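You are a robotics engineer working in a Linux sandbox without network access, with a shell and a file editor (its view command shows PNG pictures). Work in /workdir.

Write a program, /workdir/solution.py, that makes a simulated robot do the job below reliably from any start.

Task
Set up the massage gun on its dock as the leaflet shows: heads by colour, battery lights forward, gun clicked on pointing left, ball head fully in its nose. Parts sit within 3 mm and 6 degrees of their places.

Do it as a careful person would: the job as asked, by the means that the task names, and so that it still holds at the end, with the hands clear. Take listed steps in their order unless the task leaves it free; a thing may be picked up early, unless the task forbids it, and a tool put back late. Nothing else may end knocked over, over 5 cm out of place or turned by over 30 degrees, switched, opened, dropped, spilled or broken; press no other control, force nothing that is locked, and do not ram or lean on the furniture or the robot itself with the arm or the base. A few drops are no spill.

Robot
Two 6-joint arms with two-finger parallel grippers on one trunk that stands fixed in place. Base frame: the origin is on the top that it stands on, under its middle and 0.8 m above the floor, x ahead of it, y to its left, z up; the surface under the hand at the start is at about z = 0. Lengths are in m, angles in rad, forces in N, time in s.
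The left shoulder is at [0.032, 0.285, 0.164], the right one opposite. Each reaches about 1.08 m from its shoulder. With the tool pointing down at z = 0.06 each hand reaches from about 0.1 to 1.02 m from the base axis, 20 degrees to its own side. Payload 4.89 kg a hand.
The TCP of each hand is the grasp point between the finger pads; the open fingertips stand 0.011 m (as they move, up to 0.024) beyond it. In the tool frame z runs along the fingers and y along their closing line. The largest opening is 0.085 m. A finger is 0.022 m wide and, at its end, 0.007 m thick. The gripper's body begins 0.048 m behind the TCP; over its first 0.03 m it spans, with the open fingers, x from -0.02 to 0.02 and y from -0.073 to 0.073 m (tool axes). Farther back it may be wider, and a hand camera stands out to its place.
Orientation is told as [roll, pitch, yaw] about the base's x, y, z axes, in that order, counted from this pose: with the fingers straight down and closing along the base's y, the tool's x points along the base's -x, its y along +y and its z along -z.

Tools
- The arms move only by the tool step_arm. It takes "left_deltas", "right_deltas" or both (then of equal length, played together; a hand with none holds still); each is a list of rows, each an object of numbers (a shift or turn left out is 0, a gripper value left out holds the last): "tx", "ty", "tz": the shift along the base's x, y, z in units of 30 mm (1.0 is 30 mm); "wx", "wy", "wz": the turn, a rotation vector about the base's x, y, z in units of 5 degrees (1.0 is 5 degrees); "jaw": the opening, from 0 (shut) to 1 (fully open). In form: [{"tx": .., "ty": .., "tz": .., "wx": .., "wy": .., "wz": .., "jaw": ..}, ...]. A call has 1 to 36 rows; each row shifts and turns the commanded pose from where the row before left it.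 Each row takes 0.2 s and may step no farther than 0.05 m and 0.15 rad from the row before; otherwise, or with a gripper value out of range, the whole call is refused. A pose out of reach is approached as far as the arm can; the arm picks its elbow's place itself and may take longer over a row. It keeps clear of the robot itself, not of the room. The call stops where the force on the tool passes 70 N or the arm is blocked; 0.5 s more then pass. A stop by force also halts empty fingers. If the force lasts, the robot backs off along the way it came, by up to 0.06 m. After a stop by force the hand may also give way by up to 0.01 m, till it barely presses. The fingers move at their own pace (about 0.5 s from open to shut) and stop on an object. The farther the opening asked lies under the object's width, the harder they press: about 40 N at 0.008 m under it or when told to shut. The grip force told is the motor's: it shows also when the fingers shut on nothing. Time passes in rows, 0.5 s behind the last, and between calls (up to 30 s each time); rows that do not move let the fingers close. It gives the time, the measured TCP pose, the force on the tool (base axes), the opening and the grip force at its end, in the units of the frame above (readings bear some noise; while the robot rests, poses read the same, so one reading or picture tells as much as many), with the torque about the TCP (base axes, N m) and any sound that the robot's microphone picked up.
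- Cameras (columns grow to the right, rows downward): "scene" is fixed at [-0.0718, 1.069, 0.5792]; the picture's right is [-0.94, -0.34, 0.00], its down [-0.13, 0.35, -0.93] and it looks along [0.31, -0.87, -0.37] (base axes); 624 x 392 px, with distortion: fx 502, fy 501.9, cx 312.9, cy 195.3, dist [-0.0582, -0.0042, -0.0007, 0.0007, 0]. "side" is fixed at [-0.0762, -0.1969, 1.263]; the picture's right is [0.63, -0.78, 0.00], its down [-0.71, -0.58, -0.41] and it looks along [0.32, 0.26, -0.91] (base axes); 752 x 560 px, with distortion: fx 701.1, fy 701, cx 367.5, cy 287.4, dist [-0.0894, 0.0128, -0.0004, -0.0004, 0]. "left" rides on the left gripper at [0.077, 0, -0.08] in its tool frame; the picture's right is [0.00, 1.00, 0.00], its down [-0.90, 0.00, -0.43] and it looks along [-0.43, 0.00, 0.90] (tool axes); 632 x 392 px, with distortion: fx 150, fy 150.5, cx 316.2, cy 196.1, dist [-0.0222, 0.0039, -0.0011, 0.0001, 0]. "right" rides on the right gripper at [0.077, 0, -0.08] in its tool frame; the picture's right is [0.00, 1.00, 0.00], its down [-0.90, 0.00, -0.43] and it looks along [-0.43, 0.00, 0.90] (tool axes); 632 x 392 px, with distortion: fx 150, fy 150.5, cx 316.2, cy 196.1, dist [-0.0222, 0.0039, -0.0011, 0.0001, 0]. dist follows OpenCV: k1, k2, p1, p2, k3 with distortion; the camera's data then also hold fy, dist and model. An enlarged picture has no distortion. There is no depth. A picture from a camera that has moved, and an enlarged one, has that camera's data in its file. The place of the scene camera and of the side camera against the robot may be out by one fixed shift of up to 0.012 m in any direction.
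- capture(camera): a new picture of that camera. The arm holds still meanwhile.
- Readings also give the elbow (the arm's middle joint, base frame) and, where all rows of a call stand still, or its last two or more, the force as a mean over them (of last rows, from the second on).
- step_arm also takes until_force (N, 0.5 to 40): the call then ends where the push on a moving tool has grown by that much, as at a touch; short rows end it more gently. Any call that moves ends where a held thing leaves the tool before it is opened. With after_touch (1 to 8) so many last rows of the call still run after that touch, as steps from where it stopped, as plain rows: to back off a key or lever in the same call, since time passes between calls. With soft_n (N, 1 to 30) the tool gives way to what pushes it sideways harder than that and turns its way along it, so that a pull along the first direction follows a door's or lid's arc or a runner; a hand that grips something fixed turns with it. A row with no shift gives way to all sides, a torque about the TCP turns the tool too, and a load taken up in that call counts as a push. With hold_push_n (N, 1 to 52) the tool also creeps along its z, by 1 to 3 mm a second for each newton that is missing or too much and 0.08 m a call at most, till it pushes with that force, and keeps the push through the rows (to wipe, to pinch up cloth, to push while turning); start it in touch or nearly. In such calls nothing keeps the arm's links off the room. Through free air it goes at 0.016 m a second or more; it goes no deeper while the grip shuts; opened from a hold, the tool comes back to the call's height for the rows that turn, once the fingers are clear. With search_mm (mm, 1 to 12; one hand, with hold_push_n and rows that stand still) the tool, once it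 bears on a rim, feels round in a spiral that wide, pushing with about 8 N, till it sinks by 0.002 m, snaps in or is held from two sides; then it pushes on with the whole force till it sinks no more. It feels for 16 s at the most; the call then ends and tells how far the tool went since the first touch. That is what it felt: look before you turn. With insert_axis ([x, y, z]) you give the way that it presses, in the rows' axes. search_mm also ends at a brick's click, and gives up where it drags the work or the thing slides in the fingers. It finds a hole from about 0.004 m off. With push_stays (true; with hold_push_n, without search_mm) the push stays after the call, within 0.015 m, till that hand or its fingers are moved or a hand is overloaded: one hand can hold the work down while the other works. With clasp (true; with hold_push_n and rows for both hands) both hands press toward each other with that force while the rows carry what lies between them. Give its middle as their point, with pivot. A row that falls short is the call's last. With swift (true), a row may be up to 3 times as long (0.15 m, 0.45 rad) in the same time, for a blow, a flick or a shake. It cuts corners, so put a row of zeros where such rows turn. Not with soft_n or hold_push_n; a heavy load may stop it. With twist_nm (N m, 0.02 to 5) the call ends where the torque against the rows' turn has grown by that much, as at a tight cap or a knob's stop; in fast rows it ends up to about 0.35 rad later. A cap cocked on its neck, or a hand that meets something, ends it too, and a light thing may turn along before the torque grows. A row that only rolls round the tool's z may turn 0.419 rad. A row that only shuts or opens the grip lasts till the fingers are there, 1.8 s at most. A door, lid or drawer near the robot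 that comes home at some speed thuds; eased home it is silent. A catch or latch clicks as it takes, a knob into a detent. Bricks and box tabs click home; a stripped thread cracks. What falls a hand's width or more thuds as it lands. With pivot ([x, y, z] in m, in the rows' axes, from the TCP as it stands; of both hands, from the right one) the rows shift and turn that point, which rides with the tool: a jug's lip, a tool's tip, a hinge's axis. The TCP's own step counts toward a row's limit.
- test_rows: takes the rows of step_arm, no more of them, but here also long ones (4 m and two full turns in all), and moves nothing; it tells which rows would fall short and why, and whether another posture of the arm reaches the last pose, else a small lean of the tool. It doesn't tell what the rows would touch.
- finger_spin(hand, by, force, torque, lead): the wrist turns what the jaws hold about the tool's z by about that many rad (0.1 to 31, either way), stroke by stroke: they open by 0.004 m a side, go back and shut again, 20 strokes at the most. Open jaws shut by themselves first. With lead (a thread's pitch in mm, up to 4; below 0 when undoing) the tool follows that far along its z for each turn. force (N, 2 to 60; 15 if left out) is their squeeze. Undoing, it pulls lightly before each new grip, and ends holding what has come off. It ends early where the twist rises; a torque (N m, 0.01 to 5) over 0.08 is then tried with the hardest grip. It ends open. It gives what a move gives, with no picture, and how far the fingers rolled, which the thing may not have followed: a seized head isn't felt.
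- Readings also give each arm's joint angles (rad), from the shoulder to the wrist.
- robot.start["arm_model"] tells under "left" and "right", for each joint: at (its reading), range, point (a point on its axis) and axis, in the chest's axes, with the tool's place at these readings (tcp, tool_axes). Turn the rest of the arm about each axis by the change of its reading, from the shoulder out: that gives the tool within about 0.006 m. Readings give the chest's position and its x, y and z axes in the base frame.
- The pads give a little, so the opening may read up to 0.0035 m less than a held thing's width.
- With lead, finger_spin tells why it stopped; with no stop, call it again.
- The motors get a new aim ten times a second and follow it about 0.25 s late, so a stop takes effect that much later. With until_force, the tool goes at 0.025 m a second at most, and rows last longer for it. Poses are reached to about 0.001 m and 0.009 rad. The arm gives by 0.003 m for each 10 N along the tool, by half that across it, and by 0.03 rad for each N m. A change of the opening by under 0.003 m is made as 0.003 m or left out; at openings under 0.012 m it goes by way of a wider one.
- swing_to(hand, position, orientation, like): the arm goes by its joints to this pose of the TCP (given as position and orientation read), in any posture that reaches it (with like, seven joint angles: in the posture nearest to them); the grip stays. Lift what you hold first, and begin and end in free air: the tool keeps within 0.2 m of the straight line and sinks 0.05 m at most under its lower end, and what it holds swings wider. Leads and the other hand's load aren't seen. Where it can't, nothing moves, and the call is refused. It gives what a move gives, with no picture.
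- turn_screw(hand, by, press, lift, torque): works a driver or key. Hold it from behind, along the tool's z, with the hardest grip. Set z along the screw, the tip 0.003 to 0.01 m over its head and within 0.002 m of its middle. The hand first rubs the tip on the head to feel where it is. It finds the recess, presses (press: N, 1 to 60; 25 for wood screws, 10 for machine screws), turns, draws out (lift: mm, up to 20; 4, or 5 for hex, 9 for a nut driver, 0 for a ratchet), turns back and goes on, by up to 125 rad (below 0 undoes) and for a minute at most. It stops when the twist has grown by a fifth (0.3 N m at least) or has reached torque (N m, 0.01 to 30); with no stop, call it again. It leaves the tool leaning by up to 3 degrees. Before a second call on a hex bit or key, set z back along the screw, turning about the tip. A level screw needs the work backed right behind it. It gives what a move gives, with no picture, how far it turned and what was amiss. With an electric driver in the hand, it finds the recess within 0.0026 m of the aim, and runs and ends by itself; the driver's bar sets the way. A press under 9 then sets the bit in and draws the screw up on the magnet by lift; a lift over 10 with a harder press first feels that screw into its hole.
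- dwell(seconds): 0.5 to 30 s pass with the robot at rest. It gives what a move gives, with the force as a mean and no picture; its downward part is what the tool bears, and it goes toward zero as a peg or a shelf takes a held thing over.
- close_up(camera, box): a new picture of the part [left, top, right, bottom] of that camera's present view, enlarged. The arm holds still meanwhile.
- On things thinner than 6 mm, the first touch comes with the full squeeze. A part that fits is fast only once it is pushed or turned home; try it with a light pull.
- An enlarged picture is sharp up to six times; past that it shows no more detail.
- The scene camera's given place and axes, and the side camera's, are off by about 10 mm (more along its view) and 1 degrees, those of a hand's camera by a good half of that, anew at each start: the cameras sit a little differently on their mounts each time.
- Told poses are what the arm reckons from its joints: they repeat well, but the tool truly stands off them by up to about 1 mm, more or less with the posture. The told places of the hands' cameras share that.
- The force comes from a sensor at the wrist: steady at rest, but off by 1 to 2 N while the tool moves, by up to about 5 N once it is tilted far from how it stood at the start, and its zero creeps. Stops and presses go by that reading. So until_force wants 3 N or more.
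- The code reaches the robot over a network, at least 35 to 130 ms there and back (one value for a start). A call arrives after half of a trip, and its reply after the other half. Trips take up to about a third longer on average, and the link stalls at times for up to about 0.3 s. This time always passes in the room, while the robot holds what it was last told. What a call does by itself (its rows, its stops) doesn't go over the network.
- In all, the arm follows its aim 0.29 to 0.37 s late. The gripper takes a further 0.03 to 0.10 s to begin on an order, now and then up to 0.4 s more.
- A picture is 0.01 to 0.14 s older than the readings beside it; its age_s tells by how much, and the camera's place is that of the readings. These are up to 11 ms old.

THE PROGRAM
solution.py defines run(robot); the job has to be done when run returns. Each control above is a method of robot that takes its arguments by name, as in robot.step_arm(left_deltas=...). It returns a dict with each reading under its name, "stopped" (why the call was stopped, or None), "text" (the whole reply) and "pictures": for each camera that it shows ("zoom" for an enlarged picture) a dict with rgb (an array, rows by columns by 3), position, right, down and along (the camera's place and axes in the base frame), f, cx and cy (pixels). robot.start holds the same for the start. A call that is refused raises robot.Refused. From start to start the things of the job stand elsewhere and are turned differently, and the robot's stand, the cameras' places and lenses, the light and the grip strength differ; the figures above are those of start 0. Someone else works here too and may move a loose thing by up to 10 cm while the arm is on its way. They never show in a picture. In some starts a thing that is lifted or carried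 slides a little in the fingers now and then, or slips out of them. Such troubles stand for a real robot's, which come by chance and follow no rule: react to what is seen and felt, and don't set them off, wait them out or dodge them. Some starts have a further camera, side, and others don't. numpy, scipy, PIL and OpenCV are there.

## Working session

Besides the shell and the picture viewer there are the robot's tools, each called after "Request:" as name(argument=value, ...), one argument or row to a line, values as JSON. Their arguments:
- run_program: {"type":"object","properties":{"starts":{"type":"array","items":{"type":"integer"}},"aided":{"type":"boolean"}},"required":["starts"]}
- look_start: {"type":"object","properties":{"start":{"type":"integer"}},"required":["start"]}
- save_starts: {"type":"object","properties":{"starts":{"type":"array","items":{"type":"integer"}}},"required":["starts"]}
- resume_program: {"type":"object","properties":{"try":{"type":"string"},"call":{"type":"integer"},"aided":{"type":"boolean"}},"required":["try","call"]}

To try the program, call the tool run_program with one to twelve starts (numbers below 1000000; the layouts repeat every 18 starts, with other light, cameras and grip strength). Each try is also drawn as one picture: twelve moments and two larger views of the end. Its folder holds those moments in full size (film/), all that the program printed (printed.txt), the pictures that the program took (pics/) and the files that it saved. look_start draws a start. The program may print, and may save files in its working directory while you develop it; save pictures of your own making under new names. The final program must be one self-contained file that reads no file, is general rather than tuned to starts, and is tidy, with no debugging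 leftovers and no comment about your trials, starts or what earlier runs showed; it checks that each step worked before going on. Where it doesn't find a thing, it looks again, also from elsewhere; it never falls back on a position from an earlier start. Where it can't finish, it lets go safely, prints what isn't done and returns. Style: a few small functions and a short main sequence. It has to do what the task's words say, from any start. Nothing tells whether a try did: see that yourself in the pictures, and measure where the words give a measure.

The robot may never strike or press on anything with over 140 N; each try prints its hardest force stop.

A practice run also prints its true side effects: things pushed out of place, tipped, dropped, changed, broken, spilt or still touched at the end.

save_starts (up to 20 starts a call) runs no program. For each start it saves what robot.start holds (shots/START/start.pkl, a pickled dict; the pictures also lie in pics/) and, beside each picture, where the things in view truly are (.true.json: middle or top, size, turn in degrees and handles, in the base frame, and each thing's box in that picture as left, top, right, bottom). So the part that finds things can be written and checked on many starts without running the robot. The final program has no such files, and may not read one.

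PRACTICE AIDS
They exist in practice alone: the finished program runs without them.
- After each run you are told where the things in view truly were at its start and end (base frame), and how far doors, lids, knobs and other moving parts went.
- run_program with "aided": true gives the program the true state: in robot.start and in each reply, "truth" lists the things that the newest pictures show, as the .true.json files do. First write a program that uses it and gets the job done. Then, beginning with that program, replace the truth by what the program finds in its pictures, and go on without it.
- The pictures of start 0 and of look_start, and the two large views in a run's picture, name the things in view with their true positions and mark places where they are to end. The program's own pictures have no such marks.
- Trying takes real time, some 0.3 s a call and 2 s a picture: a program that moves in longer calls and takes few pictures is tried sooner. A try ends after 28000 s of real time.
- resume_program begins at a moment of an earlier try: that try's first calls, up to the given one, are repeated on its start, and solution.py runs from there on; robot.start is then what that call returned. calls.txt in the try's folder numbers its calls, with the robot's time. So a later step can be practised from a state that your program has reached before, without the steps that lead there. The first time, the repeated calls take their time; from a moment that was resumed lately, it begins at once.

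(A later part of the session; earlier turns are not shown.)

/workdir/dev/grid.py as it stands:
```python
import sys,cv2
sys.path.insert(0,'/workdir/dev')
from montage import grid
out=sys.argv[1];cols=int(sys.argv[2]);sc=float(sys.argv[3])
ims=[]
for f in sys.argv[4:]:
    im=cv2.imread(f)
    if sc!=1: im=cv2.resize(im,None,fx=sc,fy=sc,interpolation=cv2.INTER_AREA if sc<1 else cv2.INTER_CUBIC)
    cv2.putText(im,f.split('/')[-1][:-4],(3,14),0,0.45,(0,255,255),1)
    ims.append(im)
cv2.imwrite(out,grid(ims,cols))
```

Request:
run_program(
  starts=[406,407,408,409,410,411,412,413,414,416,419,423],
)

```text
start 406: the program ran to its end; ended at 586 s after 259 calls; force stops 0; side effects: none; picture: runs/026_start406/film.png
truly, at the start (base frame, m): flat massage head middle [0.395, 0.022, 0.037], turned -90.0 degrees; bullet massage head middle [0.433, 0.213, 0.043], turned 136.0 degrees; fork massage head middle [0.395, -0.088, 0.047], turned -90.0 degrees; wedge massage head middle [0.395, 0.132, 0.046], turned -90.0 degrees; cushion massage head middle [0.395, -0.033, 0.041], turned -90.0 degrees; spiked massage head middle [0.395, 0.077, 0.041], turned -90.0 degrees; battery pack middle [0.315, 0.243, 0.059], turned -32.0 degrees; ball massage head middle [0.25, 0.281, 0.029], turned -90.0 degrees; massage gun middle [0.278, -0.182, 0.053], turned 0.0 degrees; mat spray trigger middle [0.41, -0.319, 0.18], turned to -0.0 degrees (shut 0.0, open 20.0); foam roller middle [0.58, -0.36, 0.165], turned 0.0 degrees; mat spray middle [0.44, -0.315, 0.112], turned 8.0 degrees; yoga block middle [0.572, 0.488, 0.038], turned 84.0 degrees; massage gun leaflet middle [0.568, 0.05, 0.133], turned -90.0 degrees; sponge middle [0.325, -0.325, 0.016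]; add key middle [0.231, -0.305, 0.059], slid to -0.0 (shut 0.0, open 0.002)
truly, at the end (base frame, m): flat massage head middle [0.294, 0.062, 0.049], turned -98.0 degrees; bullet massage head middle [0.295, 0.005, 0.059], turned 167.0 degrees; fork massage head middle [0.295, -0.052, 0.059], turned -90.0 degrees; wedge massage head middle [0.236, 0.062, 0.058], turned -90.0 degrees; cushion massage head middle [0.236, 0.005, 0.053], turned -72.0 degrees; spiked massage head middle [0.236, -0.052, 0.053], turned -89.0 degrees; battery pack middle [0.265, 0.138, 0.065], turned -90.0 degrees; ball massage head middle [0.265, 0.229, 0.159], turned 146.0 degrees; massage gun middle [0.265, 0.15, 0.141], turned -90.0 degrees; foam roller middle [0.58, -0.36, 0.165], turned 0.0 degrees; massage ball middle [0.532, -0.572, 0.038], turned 0.0 degrees; mat spray trigger middle [0.41, -0.319, 0.18], turned to -0.0 degrees (shut 0.0, open 20.0); massage ball middle [0.532, -0.508, 0.038], turned 0.0 degrees; massage ball middle [0.587, -0.54, 0.038], turned 0.0 degrees; ball bowl middle [0.55, -0.54, 0.028], turned 0.0 degrees; yoga block middle [0.572, 0.488, 0.038], turned 84.0 degrees
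truly, parts that move: mat spray trigger turns from 0 (shut) to 20 (open) degrees: -0 at the start, -0 to -0 on the way, -0 at the end; add key slides from 0 (shut) to 2 (open) mm: -0 at the start, -0 to -0 on the way, -0 at the end; start key slides from 0 (shut) to 2 (open) mm: -0 at the start, -0 to -0 on the way, -0 at the end; clear key slides from 0 (shut) to 2 (open) mm: -0 at the start, -0 to -0 on the way, -0 at the end
The massage gun is set up.

start 407: the program ran to its end; ended at 572 s after 256 calls; force stops 0; side effects: none; picture: runs/026_start407/film.png
truly, at the start (base frame, m): flat massage head middle [0.395, -0.078, 0.037], turned -90.0 degrees; bullet massage head middle [0.424, 0.105, 0.047], turned -114.0 degrees; fork massage head middle [0.395, -0.188, 0.047], turned -90.0 degrees; wedge massage head middle [0.395, 0.032, 0.046], turned -90.0 degrees; cushion massage head middle [0.395, -0.133, 0.041], turned -90.0 degrees; spiked massage head middle [0.395, -0.023, 0.041], turned -90.0 degrees; battery pack middle [0.425, 0.198, 0.059], turned 114.0 degrees; ball massage head middle [0.25, 0.181, 0.029], turned -90.0 degrees; massage gun middle [0.251, -0.274, 0.032], turned 176.0 degrees; mat spray trigger middle [0.41, -0.419, 0.18], turned to -0.0 degrees (shut 0.0, open 20.0); foam roller middle [0.58, -0.46, 0.165], turned 0.0 degrees; mat spray middle [0.44, -0.415, 0.112], turned 8.0 degrees; massage gun leaflet middle [0.568, -0.05, 0.133], turned -90.0 degrees; yoga block middle [0.572, 0.388, 0.038], turned 84.0 degrees; sponge middle [0.325, -0.425, 0.016]; massage ball middle [0.532, -0.608, 0.038], turned 0.0 degrees
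truly, at the end (base frame, m): flat massage head middle [0.294, -0.038, 0.049], turned -94.0 degrees; bullet massage head middle [0.294, -0.095, 0.059], turned -109.0 degrees; fork massage head middle [0.294, -0.152, 0.059], turned -90.0 degrees; wedge massage head middle [0.236, -0.038, 0.058], turned -90.0 degrees; cushion massage head middle [0.236, -0.095, 0.053], turned -73.0 degrees; spiked massage head middle [0.236, -0.152, 0.053], turned -89.0 degrees; battery pack middle [0.266, 0.038, 0.065], turned -90.0 degrees; ball massage head middle [0.265, 0.129, 0.16], turned 92.0 degrees; massage gun middle [0.265, 0.05, 0.141], turned -90.0 degrees; mat spray trigger middle [0.41, -0.419, 0.18], turned to -0.0 degrees (shut 0.0, open 20.0); foam roller middle [0.58, -0.46, 0.165], turned 0.0 degrees; massage ball middle [0.532, -0.608, 0.038], turned 0.0 degrees; massage ball middle [0.532, -0.672, 0.038], turned 0.0 degrees; mat spray middle [0.44, -0.415, 0.112], turned 8.0 degrees; massage ball middle [0.587, -0.64, 0.038], turned 0.0 degrees; ball bowl middle [0.55, -0.64, 0.028], turned 0.0 degrees
truly, parts that move: mat spray trigger turns from 0 (shut) to 20 (open) degrees: -0 at the start, -0 to -0 on the way, -0 at the end; add key slides from 0 (shut) to 2 (open) mm: -0 at the start, -0 to -0 on the way, -0 at the end; start key slides from 0 (shut) to 2 (open) mm: -0 at the start, -0 to -0 on the way, -0 at the end; clear key slides from 0 (shut) to 2 (open) mm: -0 at the start, -0 to -0 on the way, -0 at the end
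The massage gun is set up.

start 408: the program ran to its end; ended at 601 s after 283 calls; force stops 0; side effects: none; picture: runs/026_start408/film.png
truly, at the start (base frame, m): flat massage head middle [0.395, -0.178, 0.037], turned -90.0 degrees; bullet massage head middle [0.395, -0.012, 0.047], turned -90.0 degrees; fork massage head middle [0.361, -0.296, 0.043], turned -109.0 degrees; wedge massage head middle [0.395, -0.068, 0.046], turned -90.0 degrees; cushion massage head middle [0.395, -0.233, 0.041], turned -90.0 degrees; spiked massage head middle [0.395, -0.123, 0.041], turned -90.0 degrees; battery pack middle [0.452, 0.105, 0.059], turned 99.0 degrees; ball massage head middle [0.25, 0.081, 0.029], turned -90.0 degrees; massage gun middle [0.257, -0.369, 0.032], turned -177.0 degrees; mat spray trigger middle [0.41, -0.519, 0.18], turned to -0.0 degrees (shut 0.0, open 20.0); mat spray middle [0.44, -0.515, 0.112], turned 8.0 degrees; foam roller middle [0.58, -0.56, 0.165], turned 0.0 degrees; sponge middle [0.325, -0.525, 0.016]; add key middle [0.231, -0.505, 0.059], slid to -0.0 (shut 0.0, open 0.002); start key middle [0.231, -0.545, 0.059], slid to -0.0 (shut 0.0, open 0.002); clear key middle [0.231, -0.585, 0.059], slid to -0.0 (shut 0.0, open 0.002)
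truly, at the end (base frame, m): flat massage head middle [0.294, -0.138, 0.049], turned -114.0 degrees; bullet massage head middle [0.294, -0.195, 0.059], turned -88.0 degrees; fork massage head middle [0.294, -0.252, 0.059], turned -90.0 degrees; wedge massage head middle [0.236, -0.138, 0.058], turned -90.0 degrees; cushion massage head middle [0.236, -0.195, 0.053], turned -58.0 degrees; spiked massage head middle [0.236, -0.252, 0.053], turned -162.0 degrees; battery pack middle [0.265, -0.062, 0.065], turned -90.0 degrees; ball massage head middle [0.265, 0.029, 0.16], turned 104.0 degrees; massage gun middle [0.265, -0.05, 0.141], turned -90.0 degrees; mat spray trigger middle [0.41, -0.519, 0.18], turned to -0.0 degrees (shut 0.0, open 20.0); foam roller middle [0.58, -0.56, 0.165], turned 0.0 degrees; mat spray middle [0.44, -0.515, 0.112], turned 8.0 degrees; massage ball middle [0.532, -0.708, 0.038], turned 0.0 degrees; stretch strap middle [0.381, -0.699, 0.019], its own corners [[0.218, -0.665, 0.002], [0.411, -0.72, 0.001], [0.411, -0.72, 0.041], [0.218, -0.625, 0.002]], 21% lying open; massage ball middle [0.532, -0.772, 0.038], turned 0.0 degrees; massage ball middle [0.587, -0.74, 0.038], turned 0.0 degrees
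truly, parts that move: mat spray trigger turns from 0 (shut) to 20 (open) degrees: -0 at the start, -0 to -0 on the way, -0 at the end; add key slides from 0 (shut) to 2 (open) mm: -0 at the start, -0 to -0 on the way, -0 at the end; start key slides from 0 (shut) to 2 (open) mm: -0 at the start, -0 to -0 on the way, -0 at the end; clear key slides from 0 (shut) to 2 (open) mm: -0 at the start, -0 to -0 on the way, -0 at the end
The massage gun is set up.

start 409: the program ran to its end; ended at 580 s after 256 calls; force stops 0; side effects: none; picture: runs/026_start409/film.png
truly, at the start (base frame, m): flat massage head middle [0.395, -0.028, 0.037], turned -90.0 degrees; bullet massage head middle [0.439, 0.139, 0.043], turned 105.0 degrees; fork massage head middle [0.395, -0.138, 0.047], turned -90.0 degrees; wedge massage head middle [0.395, 0.082, 0.046], turned -90.0 degrees; cushion massage head middle [0.395, -0.083, 0.041], turned -90.0 degrees; spiked massage head middle [0.427, 0.029, 0.037], turned 107.0 degrees; battery pack middle [0.314, 0.179, 0.059], turned -125.0 degrees; ball massage head middle [0.25, 0.231, 0.029], turned -90.0 degrees; massage gun middle [0.349, -0.238, 0.032], turned -121.0 degrees; mat spray trigger middle [0.41, -0.369, 0.18], turned to -0.0 degrees (shut 0.0, open 20.0); foam roller middle [0.58, -0.41, 0.165], turned 0.0 degrees; mat spray middle [0.44, -0.365, 0.112], turned 8.0 degrees; massage gun leaflet middle [0.568, 0.0, 0.133], turned -90.0 degrees; sponge middle [0.325, -0.375, 0.016]; add key middle [0.231, -0.355, 0.059], slid to -0.0 (shut 0.0, open 0.002); start key middle [0.231, -0.395, 0.059], slid to -0.0 (shut 0.0, open 0.002)
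truly, at the end (base frame, m): flat massage head middle [0.294, 0.012, 0.049], turned -89.0 degrees; bullet massage head middle [0.294, -0.045, 0.059], turned 144.0 degrees; fork massage head middle [0.295, -0.102, 0.059], turned -90.0 degrees; wedge massage head middle [0.236, 0.012, 0.058], turned -90.0 degrees; cushion massage head middle [0.236, -0.045, 0.053], turned -69.0 degrees; spiked massage head middle [0.236, -0.102, 0.053], turned 126.0 degrees; battery pack middle [0.265, 0.088, 0.065], turned -90.0 degrees; ball massage head middle [0.266, 0.179, 0.159], turned 121.0 degrees; massage gun middle [0.265, 0.1, 0.141], turned -90.0 degrees; foam roller middle [0.58, -0.41, 0.165], turned 0.0 degrees; mat spray trigger middle [0.41, -0.369, 0.18], turned to -0.0 degrees (shut 0.0, open 20.0); massage ball middle [0.532, -0.622, 0.038], turned 0.0 degrees; massage ball middle [0.532, -0.558, 0.038], turned 0.0 degrees; massage ball middle [0.587, -0.59, 0.038], turned 0.0 degrees; ball bowl middle [0.55, -0.59, 0.028], turned 0.0 degrees; stretch strap middle [0.381, -0.549, 0.019], its own corners [[0.218, -0.515, 0.002], [0.411, -0.57, 0.001], [0.411, -0.57, 0.041], [0.218, -0.475, 0.002]], 21% lying open
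truly, parts that move: mat spray trigger turns from 0 (shut) to 20 (open) degrees: -0 at the start, -0 to -0 on the way, -0 at the end; add key slides from 0 (shut) to 2 (open) mm: -0 at the start, -0 to -0 on the way, -0 at the end; start key slides from 0 (shut) to 2 (open) mm: -0 at the start, -0 to -0 on the way, -0 at the end; middle bench drawer slides from 0 (shut) to 360 (open) mm: 0 at the start, 0 to 0 on the way, 0 at the end; clear key slides from 0 (shut) to 2 (open) mm: -0 at the start, -0 to -0 on the way, -0 at the end
The massage gun is set up.

start 410: the program ran to its end; ended at 582 s after 256 calls; force stops 0; side effects: none; picture: runs/026_start410/film.png
truly, at the start (base frame, m): flat massage head middle [0.395, 0.022, 0.037], turned -90.0 degrees; bullet massage head middle [0.433, 0.172, 0.043], turned 172.0 degrees; fork massage head middle [0.395, -0.088, 0.047], turned -90.0 degrees; wedge massage head middle [0.395, 0.132, 0.046], turned -90.0 degrees; cushion massage head middle [0.395, -0.033, 0.041], turned -90.0 degrees; spiked massage head middle [0.395, 0.077, 0.041], turned -90.0 degrees; battery pack middle [0.316, 0.257, 0.059], turned 121.0 degrees; ball massage head middle [0.25, 0.281, 0.029], turned -90.0 degrees; massage gun middle [0.278, -0.182, 0.053], turned 0.0 degrees; mat spray trigger middle [0.41, -0.319, 0.18], turned to -0.0 degrees (shut 0.0, open 20.0); foam roller middle [0.58, -0.36, 0.165], turned 0.0 degrees; mat spray middle [0.44, -0.315, 0.112], turned 8.0 degrees; yoga block middle [0.572, 0.488, 0.038], turned 84.0 degrees; massage gun leaflet middle [0.568, 0.05, 0.133], turned -90.0 degrees; sponge middle [0.325, -0.325, 0.016]; add key middle [0.231, -0.305, 0.059], slid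 to -0.0 (shut 0.0, open 0.002)
truly, at the end (base frame, m): flat massage head middle [0.294, 0.062, 0.049], turned -99.0 degrees; bullet massage head middle [0.294, 0.005, 0.059], turned 167.0 degrees; fork massage head middle [0.294, -0.052, 0.059], turned -90.0 degrees; wedge massage head middle [0.236, 0.062, 0.058], turned -90.0 degrees; cushion massage head middle [0.236, 0.005, 0.053], turned -77.0 degrees; spiked massage head middle [0.236, -0.052, 0.053], turned -89.0 degrees; battery pack middle [0.265, 0.138, 0.065], turned -90.0 degrees; ball massage head middle [0.266, 0.229, 0.159], turned 131.0 degrees; massage gun middle [0.265, 0.15, 0.141], turned -90.0 degrees; foam roller middle [0.58, -0.36, 0.165], turned 0.0 degrees; massage ball middle [0.532, -0.572, 0.038], turned 0.0 degrees; mat spray trigger middle [0.41, -0.319, 0.18], turned to -0.0 degrees (shut 0.0, open 20.0); massage ball middle [0.532, -0.508, 0.038], turned 0.0 degrees; massage ball middle [0.587, -0.54, 0.038], turned 0.0 degrees; ball bowl middle [0.55, -0.54, 0.028], turned 0.0 degrees; yoga block middle [0.572, 0.488, 0.038], turned 84.0 degrees
truly, parts that move: mat spray trigger turns from 0 (shut) to 20 (open) degrees: -0 at the start, -0 to -0 on the way, -0 at the end; add key slides from 0 (shut) to 2 (open) mm: -0 at the start, -0 to -0 on the way, -0 at the end; start key slides from 0 (shut) to 2 (open) mm: -0 at the start, -0 to -0 on the way, -0 at the end; middle bench drawer slides from 0 (shut) to 360 (open) mm: 0 at the start, 0 to 0 on the way, 0 at the end; clear key slides from 0 (shut) to 2 (open) mm: -0 at the start, -0 to -0 on the way, -0 at the end
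The massage gun is set up.

start 411: the program ran to its end; ended at 2278 s after 893 calls; force stops 0; side effects: none; picture: runs/026_start411/film.png
truly, at the start (base frame, m): flat massage head middle [0.395, -0.078, 0.037], turned -90.0 degrees; bullet massage head middle [0.431, 0.085, 0.043], turned -75.0 degrees; fork massage head middle [0.395, -0.188, 0.047], turned -90.0 degrees; wedge massage head middle [0.453, 0.039, 0.033], turned -12.0 degrees; cushion massage head middle [0.438, -0.132, 0.037], turned -8.0 degrees; spiked massage head middle [0.395, -0.023, 0.041], turned -90.0 degrees; battery pack middle [0.402, 0.211, 0.059], turned -18.0 degrees; ball massage head middle [0.25, 0.181, 0.029], turned -94.0 degrees; massage gun middle [0.278, -0.282, 0.053], turned 0.0 degrees; mat spray trigger middle [0.41, -0.419, 0.18], turned to -0.0 degrees (shut 0.0, open 20.0); mat spray middle [0.44, -0.415, 0.112], turned 8.0 degrees; foam roller middle [0.58, -0.46, 0.165], turned 0.0 degrees; massage gun leaflet middle [0.568, -0.05, 0.133], turned -90.0 degrees; sponge middle [0.325, -0.425, 0.016]; add key middle [0.231, -0.405, 0.059], slid to -0.0 (shut 0.0, open 0.002); start key middle [0.231, -0.445, 0.059], slid to -0.0 (shut 0.0, open 0.002)
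truly, at the end (base frame, m): flat massage head middle [0.294, -0.038, 0.049], turned -92.0 degrees; bullet massage head middle [0.294, -0.095, 0.059], turned -70.0 degrees; fork massage head middle [0.294, -0.152, 0.059], turned -90.0 degrees; wedge massage head middle [0.388, 0.189, 0.025], turned -3.0 degrees; cushion massage head middle [0.236, -0.095, 0.053], turned 31.0 degrees; spiked massage head middle [0.236, -0.152, 0.053], turned -90.0 degrees; battery pack middle [0.265, 0.038, 0.065], turned -90.0 degrees; ball massage head middle [0.265, 0.129, 0.159], turned 59.0 degrees; massage gun middle [0.265, 0.05, 0.141], turned -90.0 degrees; mat spray trigger middle [0.41, -0.419, 0.18], turned to -0.0 degrees (shut 0.0, open 20.0); foam roller middle [0.58, -0.46, 0.165], turned 0.0 degrees; massage ball middle [0.532, -0.608, 0.038], turned 0.0 degrees; massage ball middle [0.532, -0.672, 0.038], turned 0.0 degrees; mat spray middle [0.44, -0.415, 0.112], turned 8.0 degrees; massage ball middle [0.587, -0.64, 0.038], turned 0.0 degrees; ball bowl middle [0.55, -0.64, 0.028], turned 0.0 degrees
truly, parts that move: mat spray trigger turns from 0 (shut) to 20 (open) degrees: -0 at the start, -0 to -0 on the way, -0 at the end; add key slides from 0 (shut) to 2 (open) mm: -0 at the start, -0 to -0 on the way, -0 at the end; start key slides from 0 (shut) to 2 (open) mm: -0 at the start, -0 to -0 on the way, -0 at the end; clear key slides from 0 (shut) to 2 (open) mm: -0 at the start, -0 to -0 on the way, -0 at the end
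Not done: wedge head

start 412: the program ran to its end; ended at 634 s after 282 calls; force stops 0; side effects: none; picture: runs/026_start412/film.png
truly, at the start (base frame, m): flat massage head middle [0.395, -0.028, 0.037], turned -90.0 degrees; bullet massage head middle [0.395, 0.138, 0.047], turned -90.0 degrees; fork massage head middle [0.395, -0.138, 0.047], turned -90.0 degrees; wedge massage head middle [0.439, 0.054, 0.042], turned -73.0 degrees; cushion massage head middle [0.395, -0.083, 0.041], turned -90.0 degrees; spiked massage head middle [0.395, 0.027, 0.041], turned -90.0 degrees; battery pack middle [0.38, 0.269, 0.059], turned 24.0 degrees; ball massage head middle [0.25, 0.231, 0.029], turned -90.0 degrees; massage gun middle [0.355, -0.246, 0.032], turned 11.0 degrees; mat spray trigger middle [0.41, -0.369, 0.18], turned to -0.0 degrees (shut 0.0, open 20.0); foam roller middle [0.58, -0.41, 0.165], turned 0.0 degrees; mat spray middle [0.44, -0.365, 0.112], turned 8.0 degrees; massage gun leaflet middle [0.568, 0.013, 0.133], turned -90.0 degrees; yoga block middle [0.572, 0.438, 0.038], turned 84.0 degrees; sponge middle [0.325, -0.375, 0.016]; add key middle [0.231, -0.355, 0.059], slid to -0.0 (shut 0.0, open 0.002)
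truly, at the end (base frame, m): flat massage head middle [0.294, 0.011, 0.049], turned -103.0 degrees; bullet massage head middle [0.294, -0.045, 0.059], turned -99.0 degrees; fork massage head middle [0.295, -0.102, 0.059], turned -90.0 degrees; wedge massage head middle [0.236, 0.012, 0.058], turned -90.0 degrees; cushion massage head middle [0.236, -0.045, 0.053], turned -77.0 degrees; spiked massage head middle [0.236, -0.102, 0.053], turned -90.0 degrees; battery pack middle [0.265, 0.088, 0.065], turned -91.0 degrees; ball massage head middle [0.266, 0.179, 0.159], turned 124.0 degrees; massage gun middle [0.265, 0.1, 0.141], turned -91.0 degrees; foam roller middle [0.58, -0.41, 0.165], turned 0.0 degrees; mat spray trigger middle [0.41, -0.369, 0.18], turned to -0.0 degrees (shut 0.0, open 20.0); massage ball middle [0.532, -0.622, 0.038], turned 0.0 degrees; massage ball middle [0.532, -0.558, 0.038], turned 0.0 degrees; massage ball middle [0.587, -0.59, 0.038], turned 0.0 degrees; ball bowl middle [0.55, -0.59, 0.028], turned 0.0 degrees; stretch strap middle [0.381, -0.549, 0.019], its own corners [[0.218, -0.515, 0.002], [0.411, -0.57, 0.001], [0.411, -0.57, 0.041], [0.218, -0.475, 0.002]], 21% lying open
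truly, parts that move: mat spray trigger turns from 0 (shut) to 20 (open) degrees: -0 at the start, -0 to -0 on the way, -0 at the end; add key slides from 0 (shut) to 2 (open) mm: -0 at the start, -0 to -0 on the way, -0 at the end; start key slides from 0 (shut) to 2 (open) mm: -0 at the start, -0 to -0 on the way, -0 at the end; clear key slides from 0 (shut) to 2 (open) mm: -0 at the start, -0 to -0 on the way, -0 at the end
The massage gun is set up.

start 413: the program ran to its end; ended at 557 s after 252 calls; force stops 0; side effects: none; picture: runs/026_start413/film.png
truly, at the start (base frame, m): flat massage head middle [0.395, -0.078, 0.037], turned -90.0 degrees; bullet massage head middle [0.356, 0.116, 0.043], turned -104.0 degrees; fork massage head middle [0.395, -0.188, 0.047], turned -90.0 degrees; wedge massage head middle [0.359, 0.028, 0.042], turned 67.0 degrees; cushion massage head middle [0.395, -0.133, 0.041], turned -90.0 degrees; spiked massage head middle [0.395, -0.023, 0.041], turned -90.0 degrees; battery pack middle [0.4, 0.209, 0.059], turned -179.0 degrees; ball massage head middle [0.25, 0.181, 0.029], turned -90.0 degrees; massage gun middle [0.249, -0.319, 0.032], turned 118.0 degrees; mat spray trigger middle [0.41, -0.419, 0.18], turned to -0.0 degrees (shut 0.0, open 20.0); massage gun leaflet middle [0.568, -0.05, 0.133], turned -90.0 degrees; foam roller middle [0.58, -0.46, 0.165], turned 0.0 degrees; mat spray middle [0.44, -0.415, 0.112], turned 8.0 degrees; sponge middle [0.325, -0.425, 0.016]; add key middle [0.231, -0.405, 0.059], slid to -0.0 (shut 0.0, open 0.002); massage gun work board middle [0.32, -0.05, 0.016], turned -90.0 degrees
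truly, at the end (base frame, m): flat massage head middle [0.294, -0.038, 0.049], turned -92.0 degrees; bullet massage head middle [0.294, -0.095, 0.059], turned -45.0 degrees; fork massage head middle [0.294, -0.152, 0.059], turned -89.0 degrees; wedge massage head middle [0.236, -0.038, 0.058], turned 90.0 degrees; cushion massage head middle [0.236, -0.095, 0.053], turned -65.0 degrees; spiked massage head middle [0.236, -0.152, 0.053], turned -90.0 degrees; battery pack middle [0.265, 0.038, 0.065], turned -91.0 degrees; ball massage head middle [0.267, 0.129, 0.159], turned 96.0 degrees; massage gun middle [0.265, 0.05, 0.141], turned -90.0 degrees; mat spray trigger middle [0.41, -0.419, 0.18], turned to -0.0 degrees (shut 0.0, open 20.0); foam roller middle [0.58, -0.46, 0.165], turned 0.0 degrees; massage ball middle [0.532, -0.608, 0.038], turned 0.0 degrees; massage ball middle [0.532, -0.672, 0.038], turned 0.0 degrees; mat spray middle [0.44, -0.415, 0.112], turned 8.0 degrees; massage ball middle [0.587, -0.64, 0.038], turned 0.0 degrees; ball bowl middle [0.55, -0.64, 0.028], turned 0.0 degrees
truly, parts that move: mat spray trigger turns from 0 (shut) to 20 (open) degrees: -0 at the start, -0 to -0 on the way, -0 at the end; add key slides from 0 (shut) to 2 (open) mm: -0 at the start, -0 to -0 on the way, -0 at the end; start key slides from 0 (shut) to 2 (open) mm: -0 at the start, -0 to -0 on the way, -0 at the end; clear key slides from 0 (shut) to 2 (open) mm: -0 at the start, -0 to -0 on the way, -0 at the end
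The massage gun is set up.

start 414: the program ran to its end; ended at 591 s after 264 calls; force stops 0; side effects: none; picture: runs/026_start414/film.png
truly, at the start (base frame, m): flat massage head middle [0.395, 0.022, 0.037], turned -90.0 degrees; bullet massage head middle [0.395, 0.188, 0.047], turned -90.0 degrees; fork massage head middle [0.395, -0.088, 0.047], turned -90.0 degrees; wedge massage head middle [0.395, 0.132, 0.046], turned -90.0 degrees; cushion massage head middle [0.395, -0.033, 0.041], turned -90.0 degrees; spiked massage head middle [0.395, 0.077, 0.041], turned -90.0 degrees; battery pack middle [0.34, 0.255, 0.059], turned 38.0 degrees; ball massage head middle [0.25, 0.281, 0.029], turned -90.0 degrees; massage gun middle [0.278, -0.182, 0.053], turned 0.0 degrees; mat spray trigger middle [0.41, -0.319, 0.18], turned to -0.0 degrees (shut 0.0, open 20.0); foam roller middle [0.58, -0.36, 0.165], turned 0.0 degrees; mat spray middle [0.44, -0.315, 0.112], turned 8.0 degrees; massage gun leaflet middle [0.568, 0.05, 0.133], turned -90.0 degrees; sponge middle [0.325, -0.325, 0.016]; add key middle [0.231, -0.305, 0.059], slid to -0.0 (shut 0.0, open 0.002); yoga block middle [0.572, 0.488, 0.038], turned 84.0 degrees
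truly, at the end (base frame, m): flat massage head middle [0.294, 0.062, 0.049], turned -94.0 degrees; bullet massage head middle [0.294, 0.005, 0.059], turned -123.0 degrees; fork massage head middle [0.294, -0.052, 0.059], turned -90.0 degrees; wedge massage head middle [0.236, 0.062, 0.058], turned -90.0 degrees; cushion massage head middle [0.236, 0.004, 0.053], turned -84.0 degrees; spiked massage head middle [0.236, -0.052, 0.053], turned -90.0 degrees; battery pack middle [0.265, 0.138, 0.065], turned -90.0 degrees; ball massage head middle [0.265, 0.229, 0.159], turned 155.0 degrees; massage gun middle [0.265, 0.15, 0.141], turned -90.0 degrees; massage ball middle [0.532, -0.572, 0.038], turned 0.0 degrees; foam roller middle [0.58, -0.36, 0.165], turned 0.0 degrees; mat spray trigger middle [0.41, -0.319, 0.18], turned to -0.0 degrees (shut 0.0, open 20.0); massage ball middle [0.532, -0.508, 0.038], turned 0.0 degrees; massage ball middle [0.587, -0.54, 0.038], turned 0.0 degrees; ball bowl middle [0.55, -0.54, 0.028], turned 0.0 degrees; yoga block middle [0.572, 0.488, 0.038], turned 84.0 degrees
truly, parts that move: mat spray trigger turns from 0 (shut) to 20 (open) degrees: -0 at the start, -0 to -0 on the way, -0 at the end; add key slides from 0 (shut) to 2 (open) mm: -0 at the start, -0 to -0 on the way, -0 at the end; start key slides from 0 (shut) to 2 (open) mm: -0 at the start, -0 to -0 on the way, -0 at the end; clear key slides from 0 (shut) to 2 (open) mm: -0 at the start, -0 to -0 on the way, -0 at the end
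The massage gun is set up.

start 416: the program ran to its end; ended at 661 s after 304 calls; force stops 0; side effects: none; picture: runs/026_start416/film.png
truly, at the start (base frame, m): flat massage head middle [0.433, -0.072, 0.033], turned -92.0 degrees; bullet massage head middle [0.431, 0.113, 0.043], turned 87.0 degrees; fork massage head middle [0.395, -0.188, 0.047], turned -90.0 degrees; wedge massage head middle [0.395, 0.032, 0.046], turned -90.0 degrees; cushion massage head middle [0.395, -0.133, 0.041], turned -90.0 degrees; spiked massage head middle [0.395, -0.023, 0.041], turned -90.0 degrees; battery pack middle [0.313, 0.245, 0.059], turned -107.0 degrees; ball massage head middle [0.25, 0.181, 0.029], turned -90.0 degrees; massage gun middle [0.319, -0.31, 0.032], turned 13.0 degrees; mat spray trigger middle [0.41, -0.419, 0.18], turned to -0.0 degrees (shut 0.0, open 20.0); mat spray middle [0.44, -0.415, 0.112], turned 8.0 degrees; foam roller middle [0.58, -0.46, 0.165], turned 0.0 degrees; massage gun leaflet middle [0.568, -0.05, 0.133], turned -90.0 degrees; sponge middle [0.325, -0.425, 0.016]; add key middle [0.231, -0.405, 0.059], slid to -0.0 (shut 0.0, open 0.002); start key middle [0.231, -0.445, 0.059], slid to -0.0 (shut 0.0, open 0.002)
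truly, at the end (base frame, m): flat massage head middle [0.294, -0.038, 0.049], turned -70.0 degrees; bullet massage head middle [0.294, -0.095, 0.059], turned 118.0 degrees; fork massage head middle [0.295, -0.152, 0.059], turned -90.0 degrees; wedge massage head middle [0.236, -0.038, 0.058], turned -90.0 degrees; cushion massage head middle [0.236, -0.095, 0.053], turned -68.0 degrees; spiked massage head middle [0.236, -0.152, 0.053], turned -89.0 degrees; battery pack middle [0.266, 0.038, 0.065], turned -90.0 degrees; ball massage head middle [0.265, 0.129, 0.16], turned 80.0 degrees; massage gun middle [0.265, 0.05, 0.141], turned -89.0 degrees; mat spray trigger middle [0.41, -0.419, 0.18], turned to -0.0 degrees (shut 0.0, open 20.0); foam roller middle [0.58, -0.46, 0.165], turned 0.0 degrees; massage ball middle [0.532, -0.608, 0.038], turned 0.0 degrees; massage ball middle [0.532, -0.672, 0.038], turned 0.0 degrees; mat spray middle [0.44, -0.415, 0.112], turned 8.0 degrees; massage ball middle [0.587, -0.64, 0.038], turned 0.0 degrees; ball bowl middle [0.55, -0.64, 0.028], turned 0.0 degrees
truly, parts that move: mat spray trigger turns from 0 (shut) to 20 (open) degrees: -0 at the start, -0 to -0 on the way, -0 at the end; add key slides from 0 (shut) to 2 (open) mm: -0 at the start, -0 to -0 on the way, -0 at the end; start key slides from 0 (shut) to 2 (open) mm: -0 at the start, -0 to -0 on the way, -0 at the end; clear key slides from 0 (shut) to 2 (open) mm: -0 at the start, -0 to -0 on the way, -0 at the end
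gun: the right hand was stopped: stopped in row 5 (right hand): the held thing left the tool; the commanded pose is now the measured one
The massage gun is set up.

start 419: the program ran to its end; ended at 755 s after 333 calls; force stops 0; side effects: none; picture: runs/026_start419/film.png
truly, at the start (base frame, m): flat massage head middle [0.395, -0.128, 0.037], turned -90.0 degrees; bullet massage head middle [0.334, 0.089, 0.021], turned -118.0 degrees; fork massage head middle [0.395, -0.238, 0.047], turned -90.0 degrees; wedge massage head middle [0.431, 0.025, 0.042], turned -103.0 degrees; cushion massage head middle [0.395, -0.183, 0.041], turned -90.0 degrees; spiked massage head middle [0.395, -0.073, 0.041], turned -90.0 degrees; battery pack middle [0.331, 0.128, 0.059], turned 151.0 degrees; ball massage head middle [0.25, 0.131, 0.029], turned -90.0 degrees; massage gun middle [0.328, -0.36, 0.032], turned 13.0 degrees; massage gun leaflet middle [0.567, -0.104, 0.133], turned -90.0 degrees; mat spray trigger middle [0.41, -0.469, 0.18], turned to -0.0 degrees (shut 0.0, open 20.0); foam roller middle [0.58, -0.51, 0.165], turned 0.0 degrees; mat spray middle [0.44, -0.465, 0.112], turned 8.0 degrees; massage gun work board middle [0.32, -0.1, 0.016], turned -90.0 degrees; charging dock middle [0.265, -0.1, 0.026], turned -90.0 degrees; massage ball middle [0.532, -0.658, 0.038], turned 0.0 degrees
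truly, at the end (base frame, m): flat massage head middle [0.294, -0.088, 0.049], turned -122.0 degrees; bullet massage head middle [0.295, -0.145, 0.059], turned 33.0 degrees; fork massage head middle [0.294, -0.202, 0.059], turned -90.0 degrees; wedge massage head middle [0.236, -0.088, 0.058], turned -90.0 degrees; cushion massage head middle [0.236, -0.145, 0.053], turned -54.0 degrees; spiked massage head middle [0.236, -0.202, 0.053], turned -90.0 degrees; battery pack middle [0.265, -0.012, 0.065], turned -90.0 degrees; ball massage head middle [0.266, 0.078, 0.16], turned 86.0 degrees; massage gun middle [0.265, 0.0, 0.141], turned -90.0 degrees; mat spray trigger middle [0.41, -0.469, 0.18], turned to -0.0 degrees (shut 0.0, open 20.0); foam roller middle [0.58, -0.51, 0.165], turned 0.0 degrees; mat spray middle [0.44, -0.465, 0.112], turned 8.0 degrees; massage ball middle [0.532, -0.658, 0.038], turned 0.0 degrees; massage ball middle [0.532, -0.722, 0.038], turned 0.0 degrees; massage ball middle [0.587, -0.69, 0.038], turned 0.0 degrees; stretch strap middle [0.381, -0.649, 0.019], its own corners [[0.218, -0.615, 0.002], [0.411, -0.67, 0.001], [0.411, -0.67, 0.041], [0.218, -0.575, 0.002]], 21% lying open
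truly, parts that move: mat spray trigger turns from 0 (shut) to 20 (open) degrees: -0 at the start, -0 to -0 on the way, -0 at the end; add key slides from 0 (shut) to 2 (open) mm: -0 at the start, -0 to -0 on the way, -0 at the end; start key slides from 0 (shut) to 2 (open) mm: -0 at the start, -0 to -0 on the way, -0 at the end; clear key slides from 0 (shut) to 2 (open) mm: -0 at the start, -0 to -0 on the way, -0 at the end
The massage gun is set up.

start 423: the program ran to its end; ended at 613 s after 285 calls; force stops 0; side effects: none; picture: runs/026_start423/film.png
truly, at the start (base frame, m): flat massage head middle [0.395, -0.078, 0.037], turned -90.0 degrees; bullet massage head middle [0.352, 0.121, 0.043], turned -159.0 degrees; fork massage head middle [0.366, -0.19, 0.046], turned -90.0 degrees; wedge massage head middle [0.362, 0.065, 0.042], turned -5.0 degrees; cushion massage head middle [0.424, -0.145, 0.041], turned 8.0 degrees; spiked massage head middle [0.395, -0.023, 0.041], turned -90.0 degrees; battery pack middle [0.343, 0.275, 0.053], turned -100.0 degrees; ball massage head middle [0.25, 0.181, 0.029], turned -90.0 degrees; massage gun middle [0.352, -0.307, 0.032], turned -128.0 degrees; mat spray trigger middle [0.41, -0.419, 0.18], turned to -0.0 degrees (shut 0.0, open 20.0); mat spray middle [0.44, -0.415, 0.112], turned 8.0 degrees; foam roller middle [0.58, -0.46, 0.165], turned 0.0 degrees; massage gun leaflet middle [0.568, -0.05, 0.133], turned -90.0 degrees; sponge middle [0.325, -0.425, 0.016]; add key middle [0.231, -0.405, 0.059], slid to -0.0 (shut 0.0, open 0.002); start key middle [0.231, -0.445, 0.059], slid to -0.0 (shut 0.0, open 0.002)
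truly, at the end (base frame, m): flat massage head middle [0.294, -0.038, 0.049], turned -98.0 degrees; bullet massage head middle [0.294, -0.095, 0.059], turned -90.0 degrees; fork massage head middle [0.294, -0.152, 0.059], turned -90.0 degrees; wedge massage head middle [0.236, -0.038, 0.058], turned -90.0 degrees; cushion massage head middle [0.236, -0.095, 0.053], turned 35.0 degrees; spiked massage head middle [0.236, -0.152, 0.053], turned -90.0 degrees; battery pack middle [0.265, 0.038, 0.065], turned -91.0 degrees; ball massage head middle [0.266, 0.129, 0.16], turned 118.0 degrees; massage gun middle [0.265, 0.05, 0.141], turned -91.0 degrees; mat spray trigger middle [0.41, -0.419, 0.18], turned to -0.0 degrees (shut 0.0, open 20.0); foam roller middle [0.58, -0.46, 0.165], turned 0.0 degrees; massage ball middle [0.532, -0.608, 0.038], turned 0.0 degrees; massage ball middle [0.532, -0.672, 0.038], turned 0.0 degrees; mat spray middle [0.44, -0.415, 0.112], turned 8.0 degrees; massage ball middle [0.587, -0.64, 0.038], turned 0.0 degrees; ball bowl middle [0.55, -0.64, 0.028], turned 0.0 degrees
truly, parts that move: mat spray trigger turns from 0 (shut) to 20 (open) degrees: -0 at the start, -0 to -0 on the way, -0 at the end; add key slides from 0 (shut) to 2 (open) mm: -0 at the start, -0 to -0 on the way, -0 at the end; start key slides from 0 (shut) to 2 (open) mm: -0 at the start, -0 to -0 on the way, -0 at the end; clear key slides from 0 (shut) to 2 (open) mm: -0 at the start, -0 to -0 on the way, -0 at the end
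The massage gun is set up.
```

```bash
cd /workdir; cmp solution.py dev/final_v2.py; sed -n '/MOVE wedge/,/MOVE batt/p' runs/021_start231/log.txt | cut -c1-200; grep "find wedge" runs/021_start231/log.txt; ls runs/026_start411/pics/*zoom.png | wc -l; python3 dev/grid.py view/a.png 6 0.42 $(ls runs/026_start411/pics/*zoom.png | sed -n 54,101p)
```

```text
[149 608s] == MOVE wedge head left cost 11.4 w 23 lean 14/45 from [0.453, 0.039, 0.033] to [0.237, -0.038, 0.058] cam [-0.0, 0.7, -0.7]
[153 620s]   confirm wedge head True [153] share 0.49 vis 200 err [0.0, -0.3, 1.2] tilt 56.9/58 dyaw 10.1
[156 624s]   feel short 1.2 off [0.6, -0.2, -1.1] F [-0.2, -0.1, 0.3]
[158 629s]   picked w 0.0229 grip 34.0
[160 640s]   gauge [160] shares [0.89, 0.88] vis 201 tip shift [1.3, -0.5, 0.1] rot [0.5, 1.1, -0.1] err [0.1, -0.3, -0.0] tilt 1.1/1 dyaw 2.7
[161 641s]   confirm dock True [161] share 0.97 vis 802 err [-0.4, 0.7, 0.1] tilt 0.2/0 dyaw 0.0
[163 656s]   feel short 3.5 off [0.4, -0.5, 3.5] F [-1.3, -1.2, -0.1]
[169 670s]   confirm dock True [167, 169] share 0.98 vis 1861 err [-0.1, 0.7, -0.4] tilt 0.2/0 dyaw -0.1
[169 671s]   confirm wedge head True [167, 169] share 0.70 vis 304 err [0.2, 0.1, -0.8] tilt 0.2/0 dyaw 0.7
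[169 671s]   inspected wedge head seated [0.2, 0.4, -0.4] tilt 0.0 yaw -1.2 | true [0.236, -0.037, 0.058] -92.0 0 
[169 671s] == MOVE battery left cost 1.0 w 36 lean 0/0 from [0.402, 0.212, 0.058] to [0.265, 0.039, 0.065] cam [-1.0, 0.0, 0.0]
[45 209s]   find wedge head 22 merit 0.70 err [0.4, 0.3, 0.2] tilt 56.9/58 dyaw -1.8 at [0.453, 0.039, 0.033]
263
```

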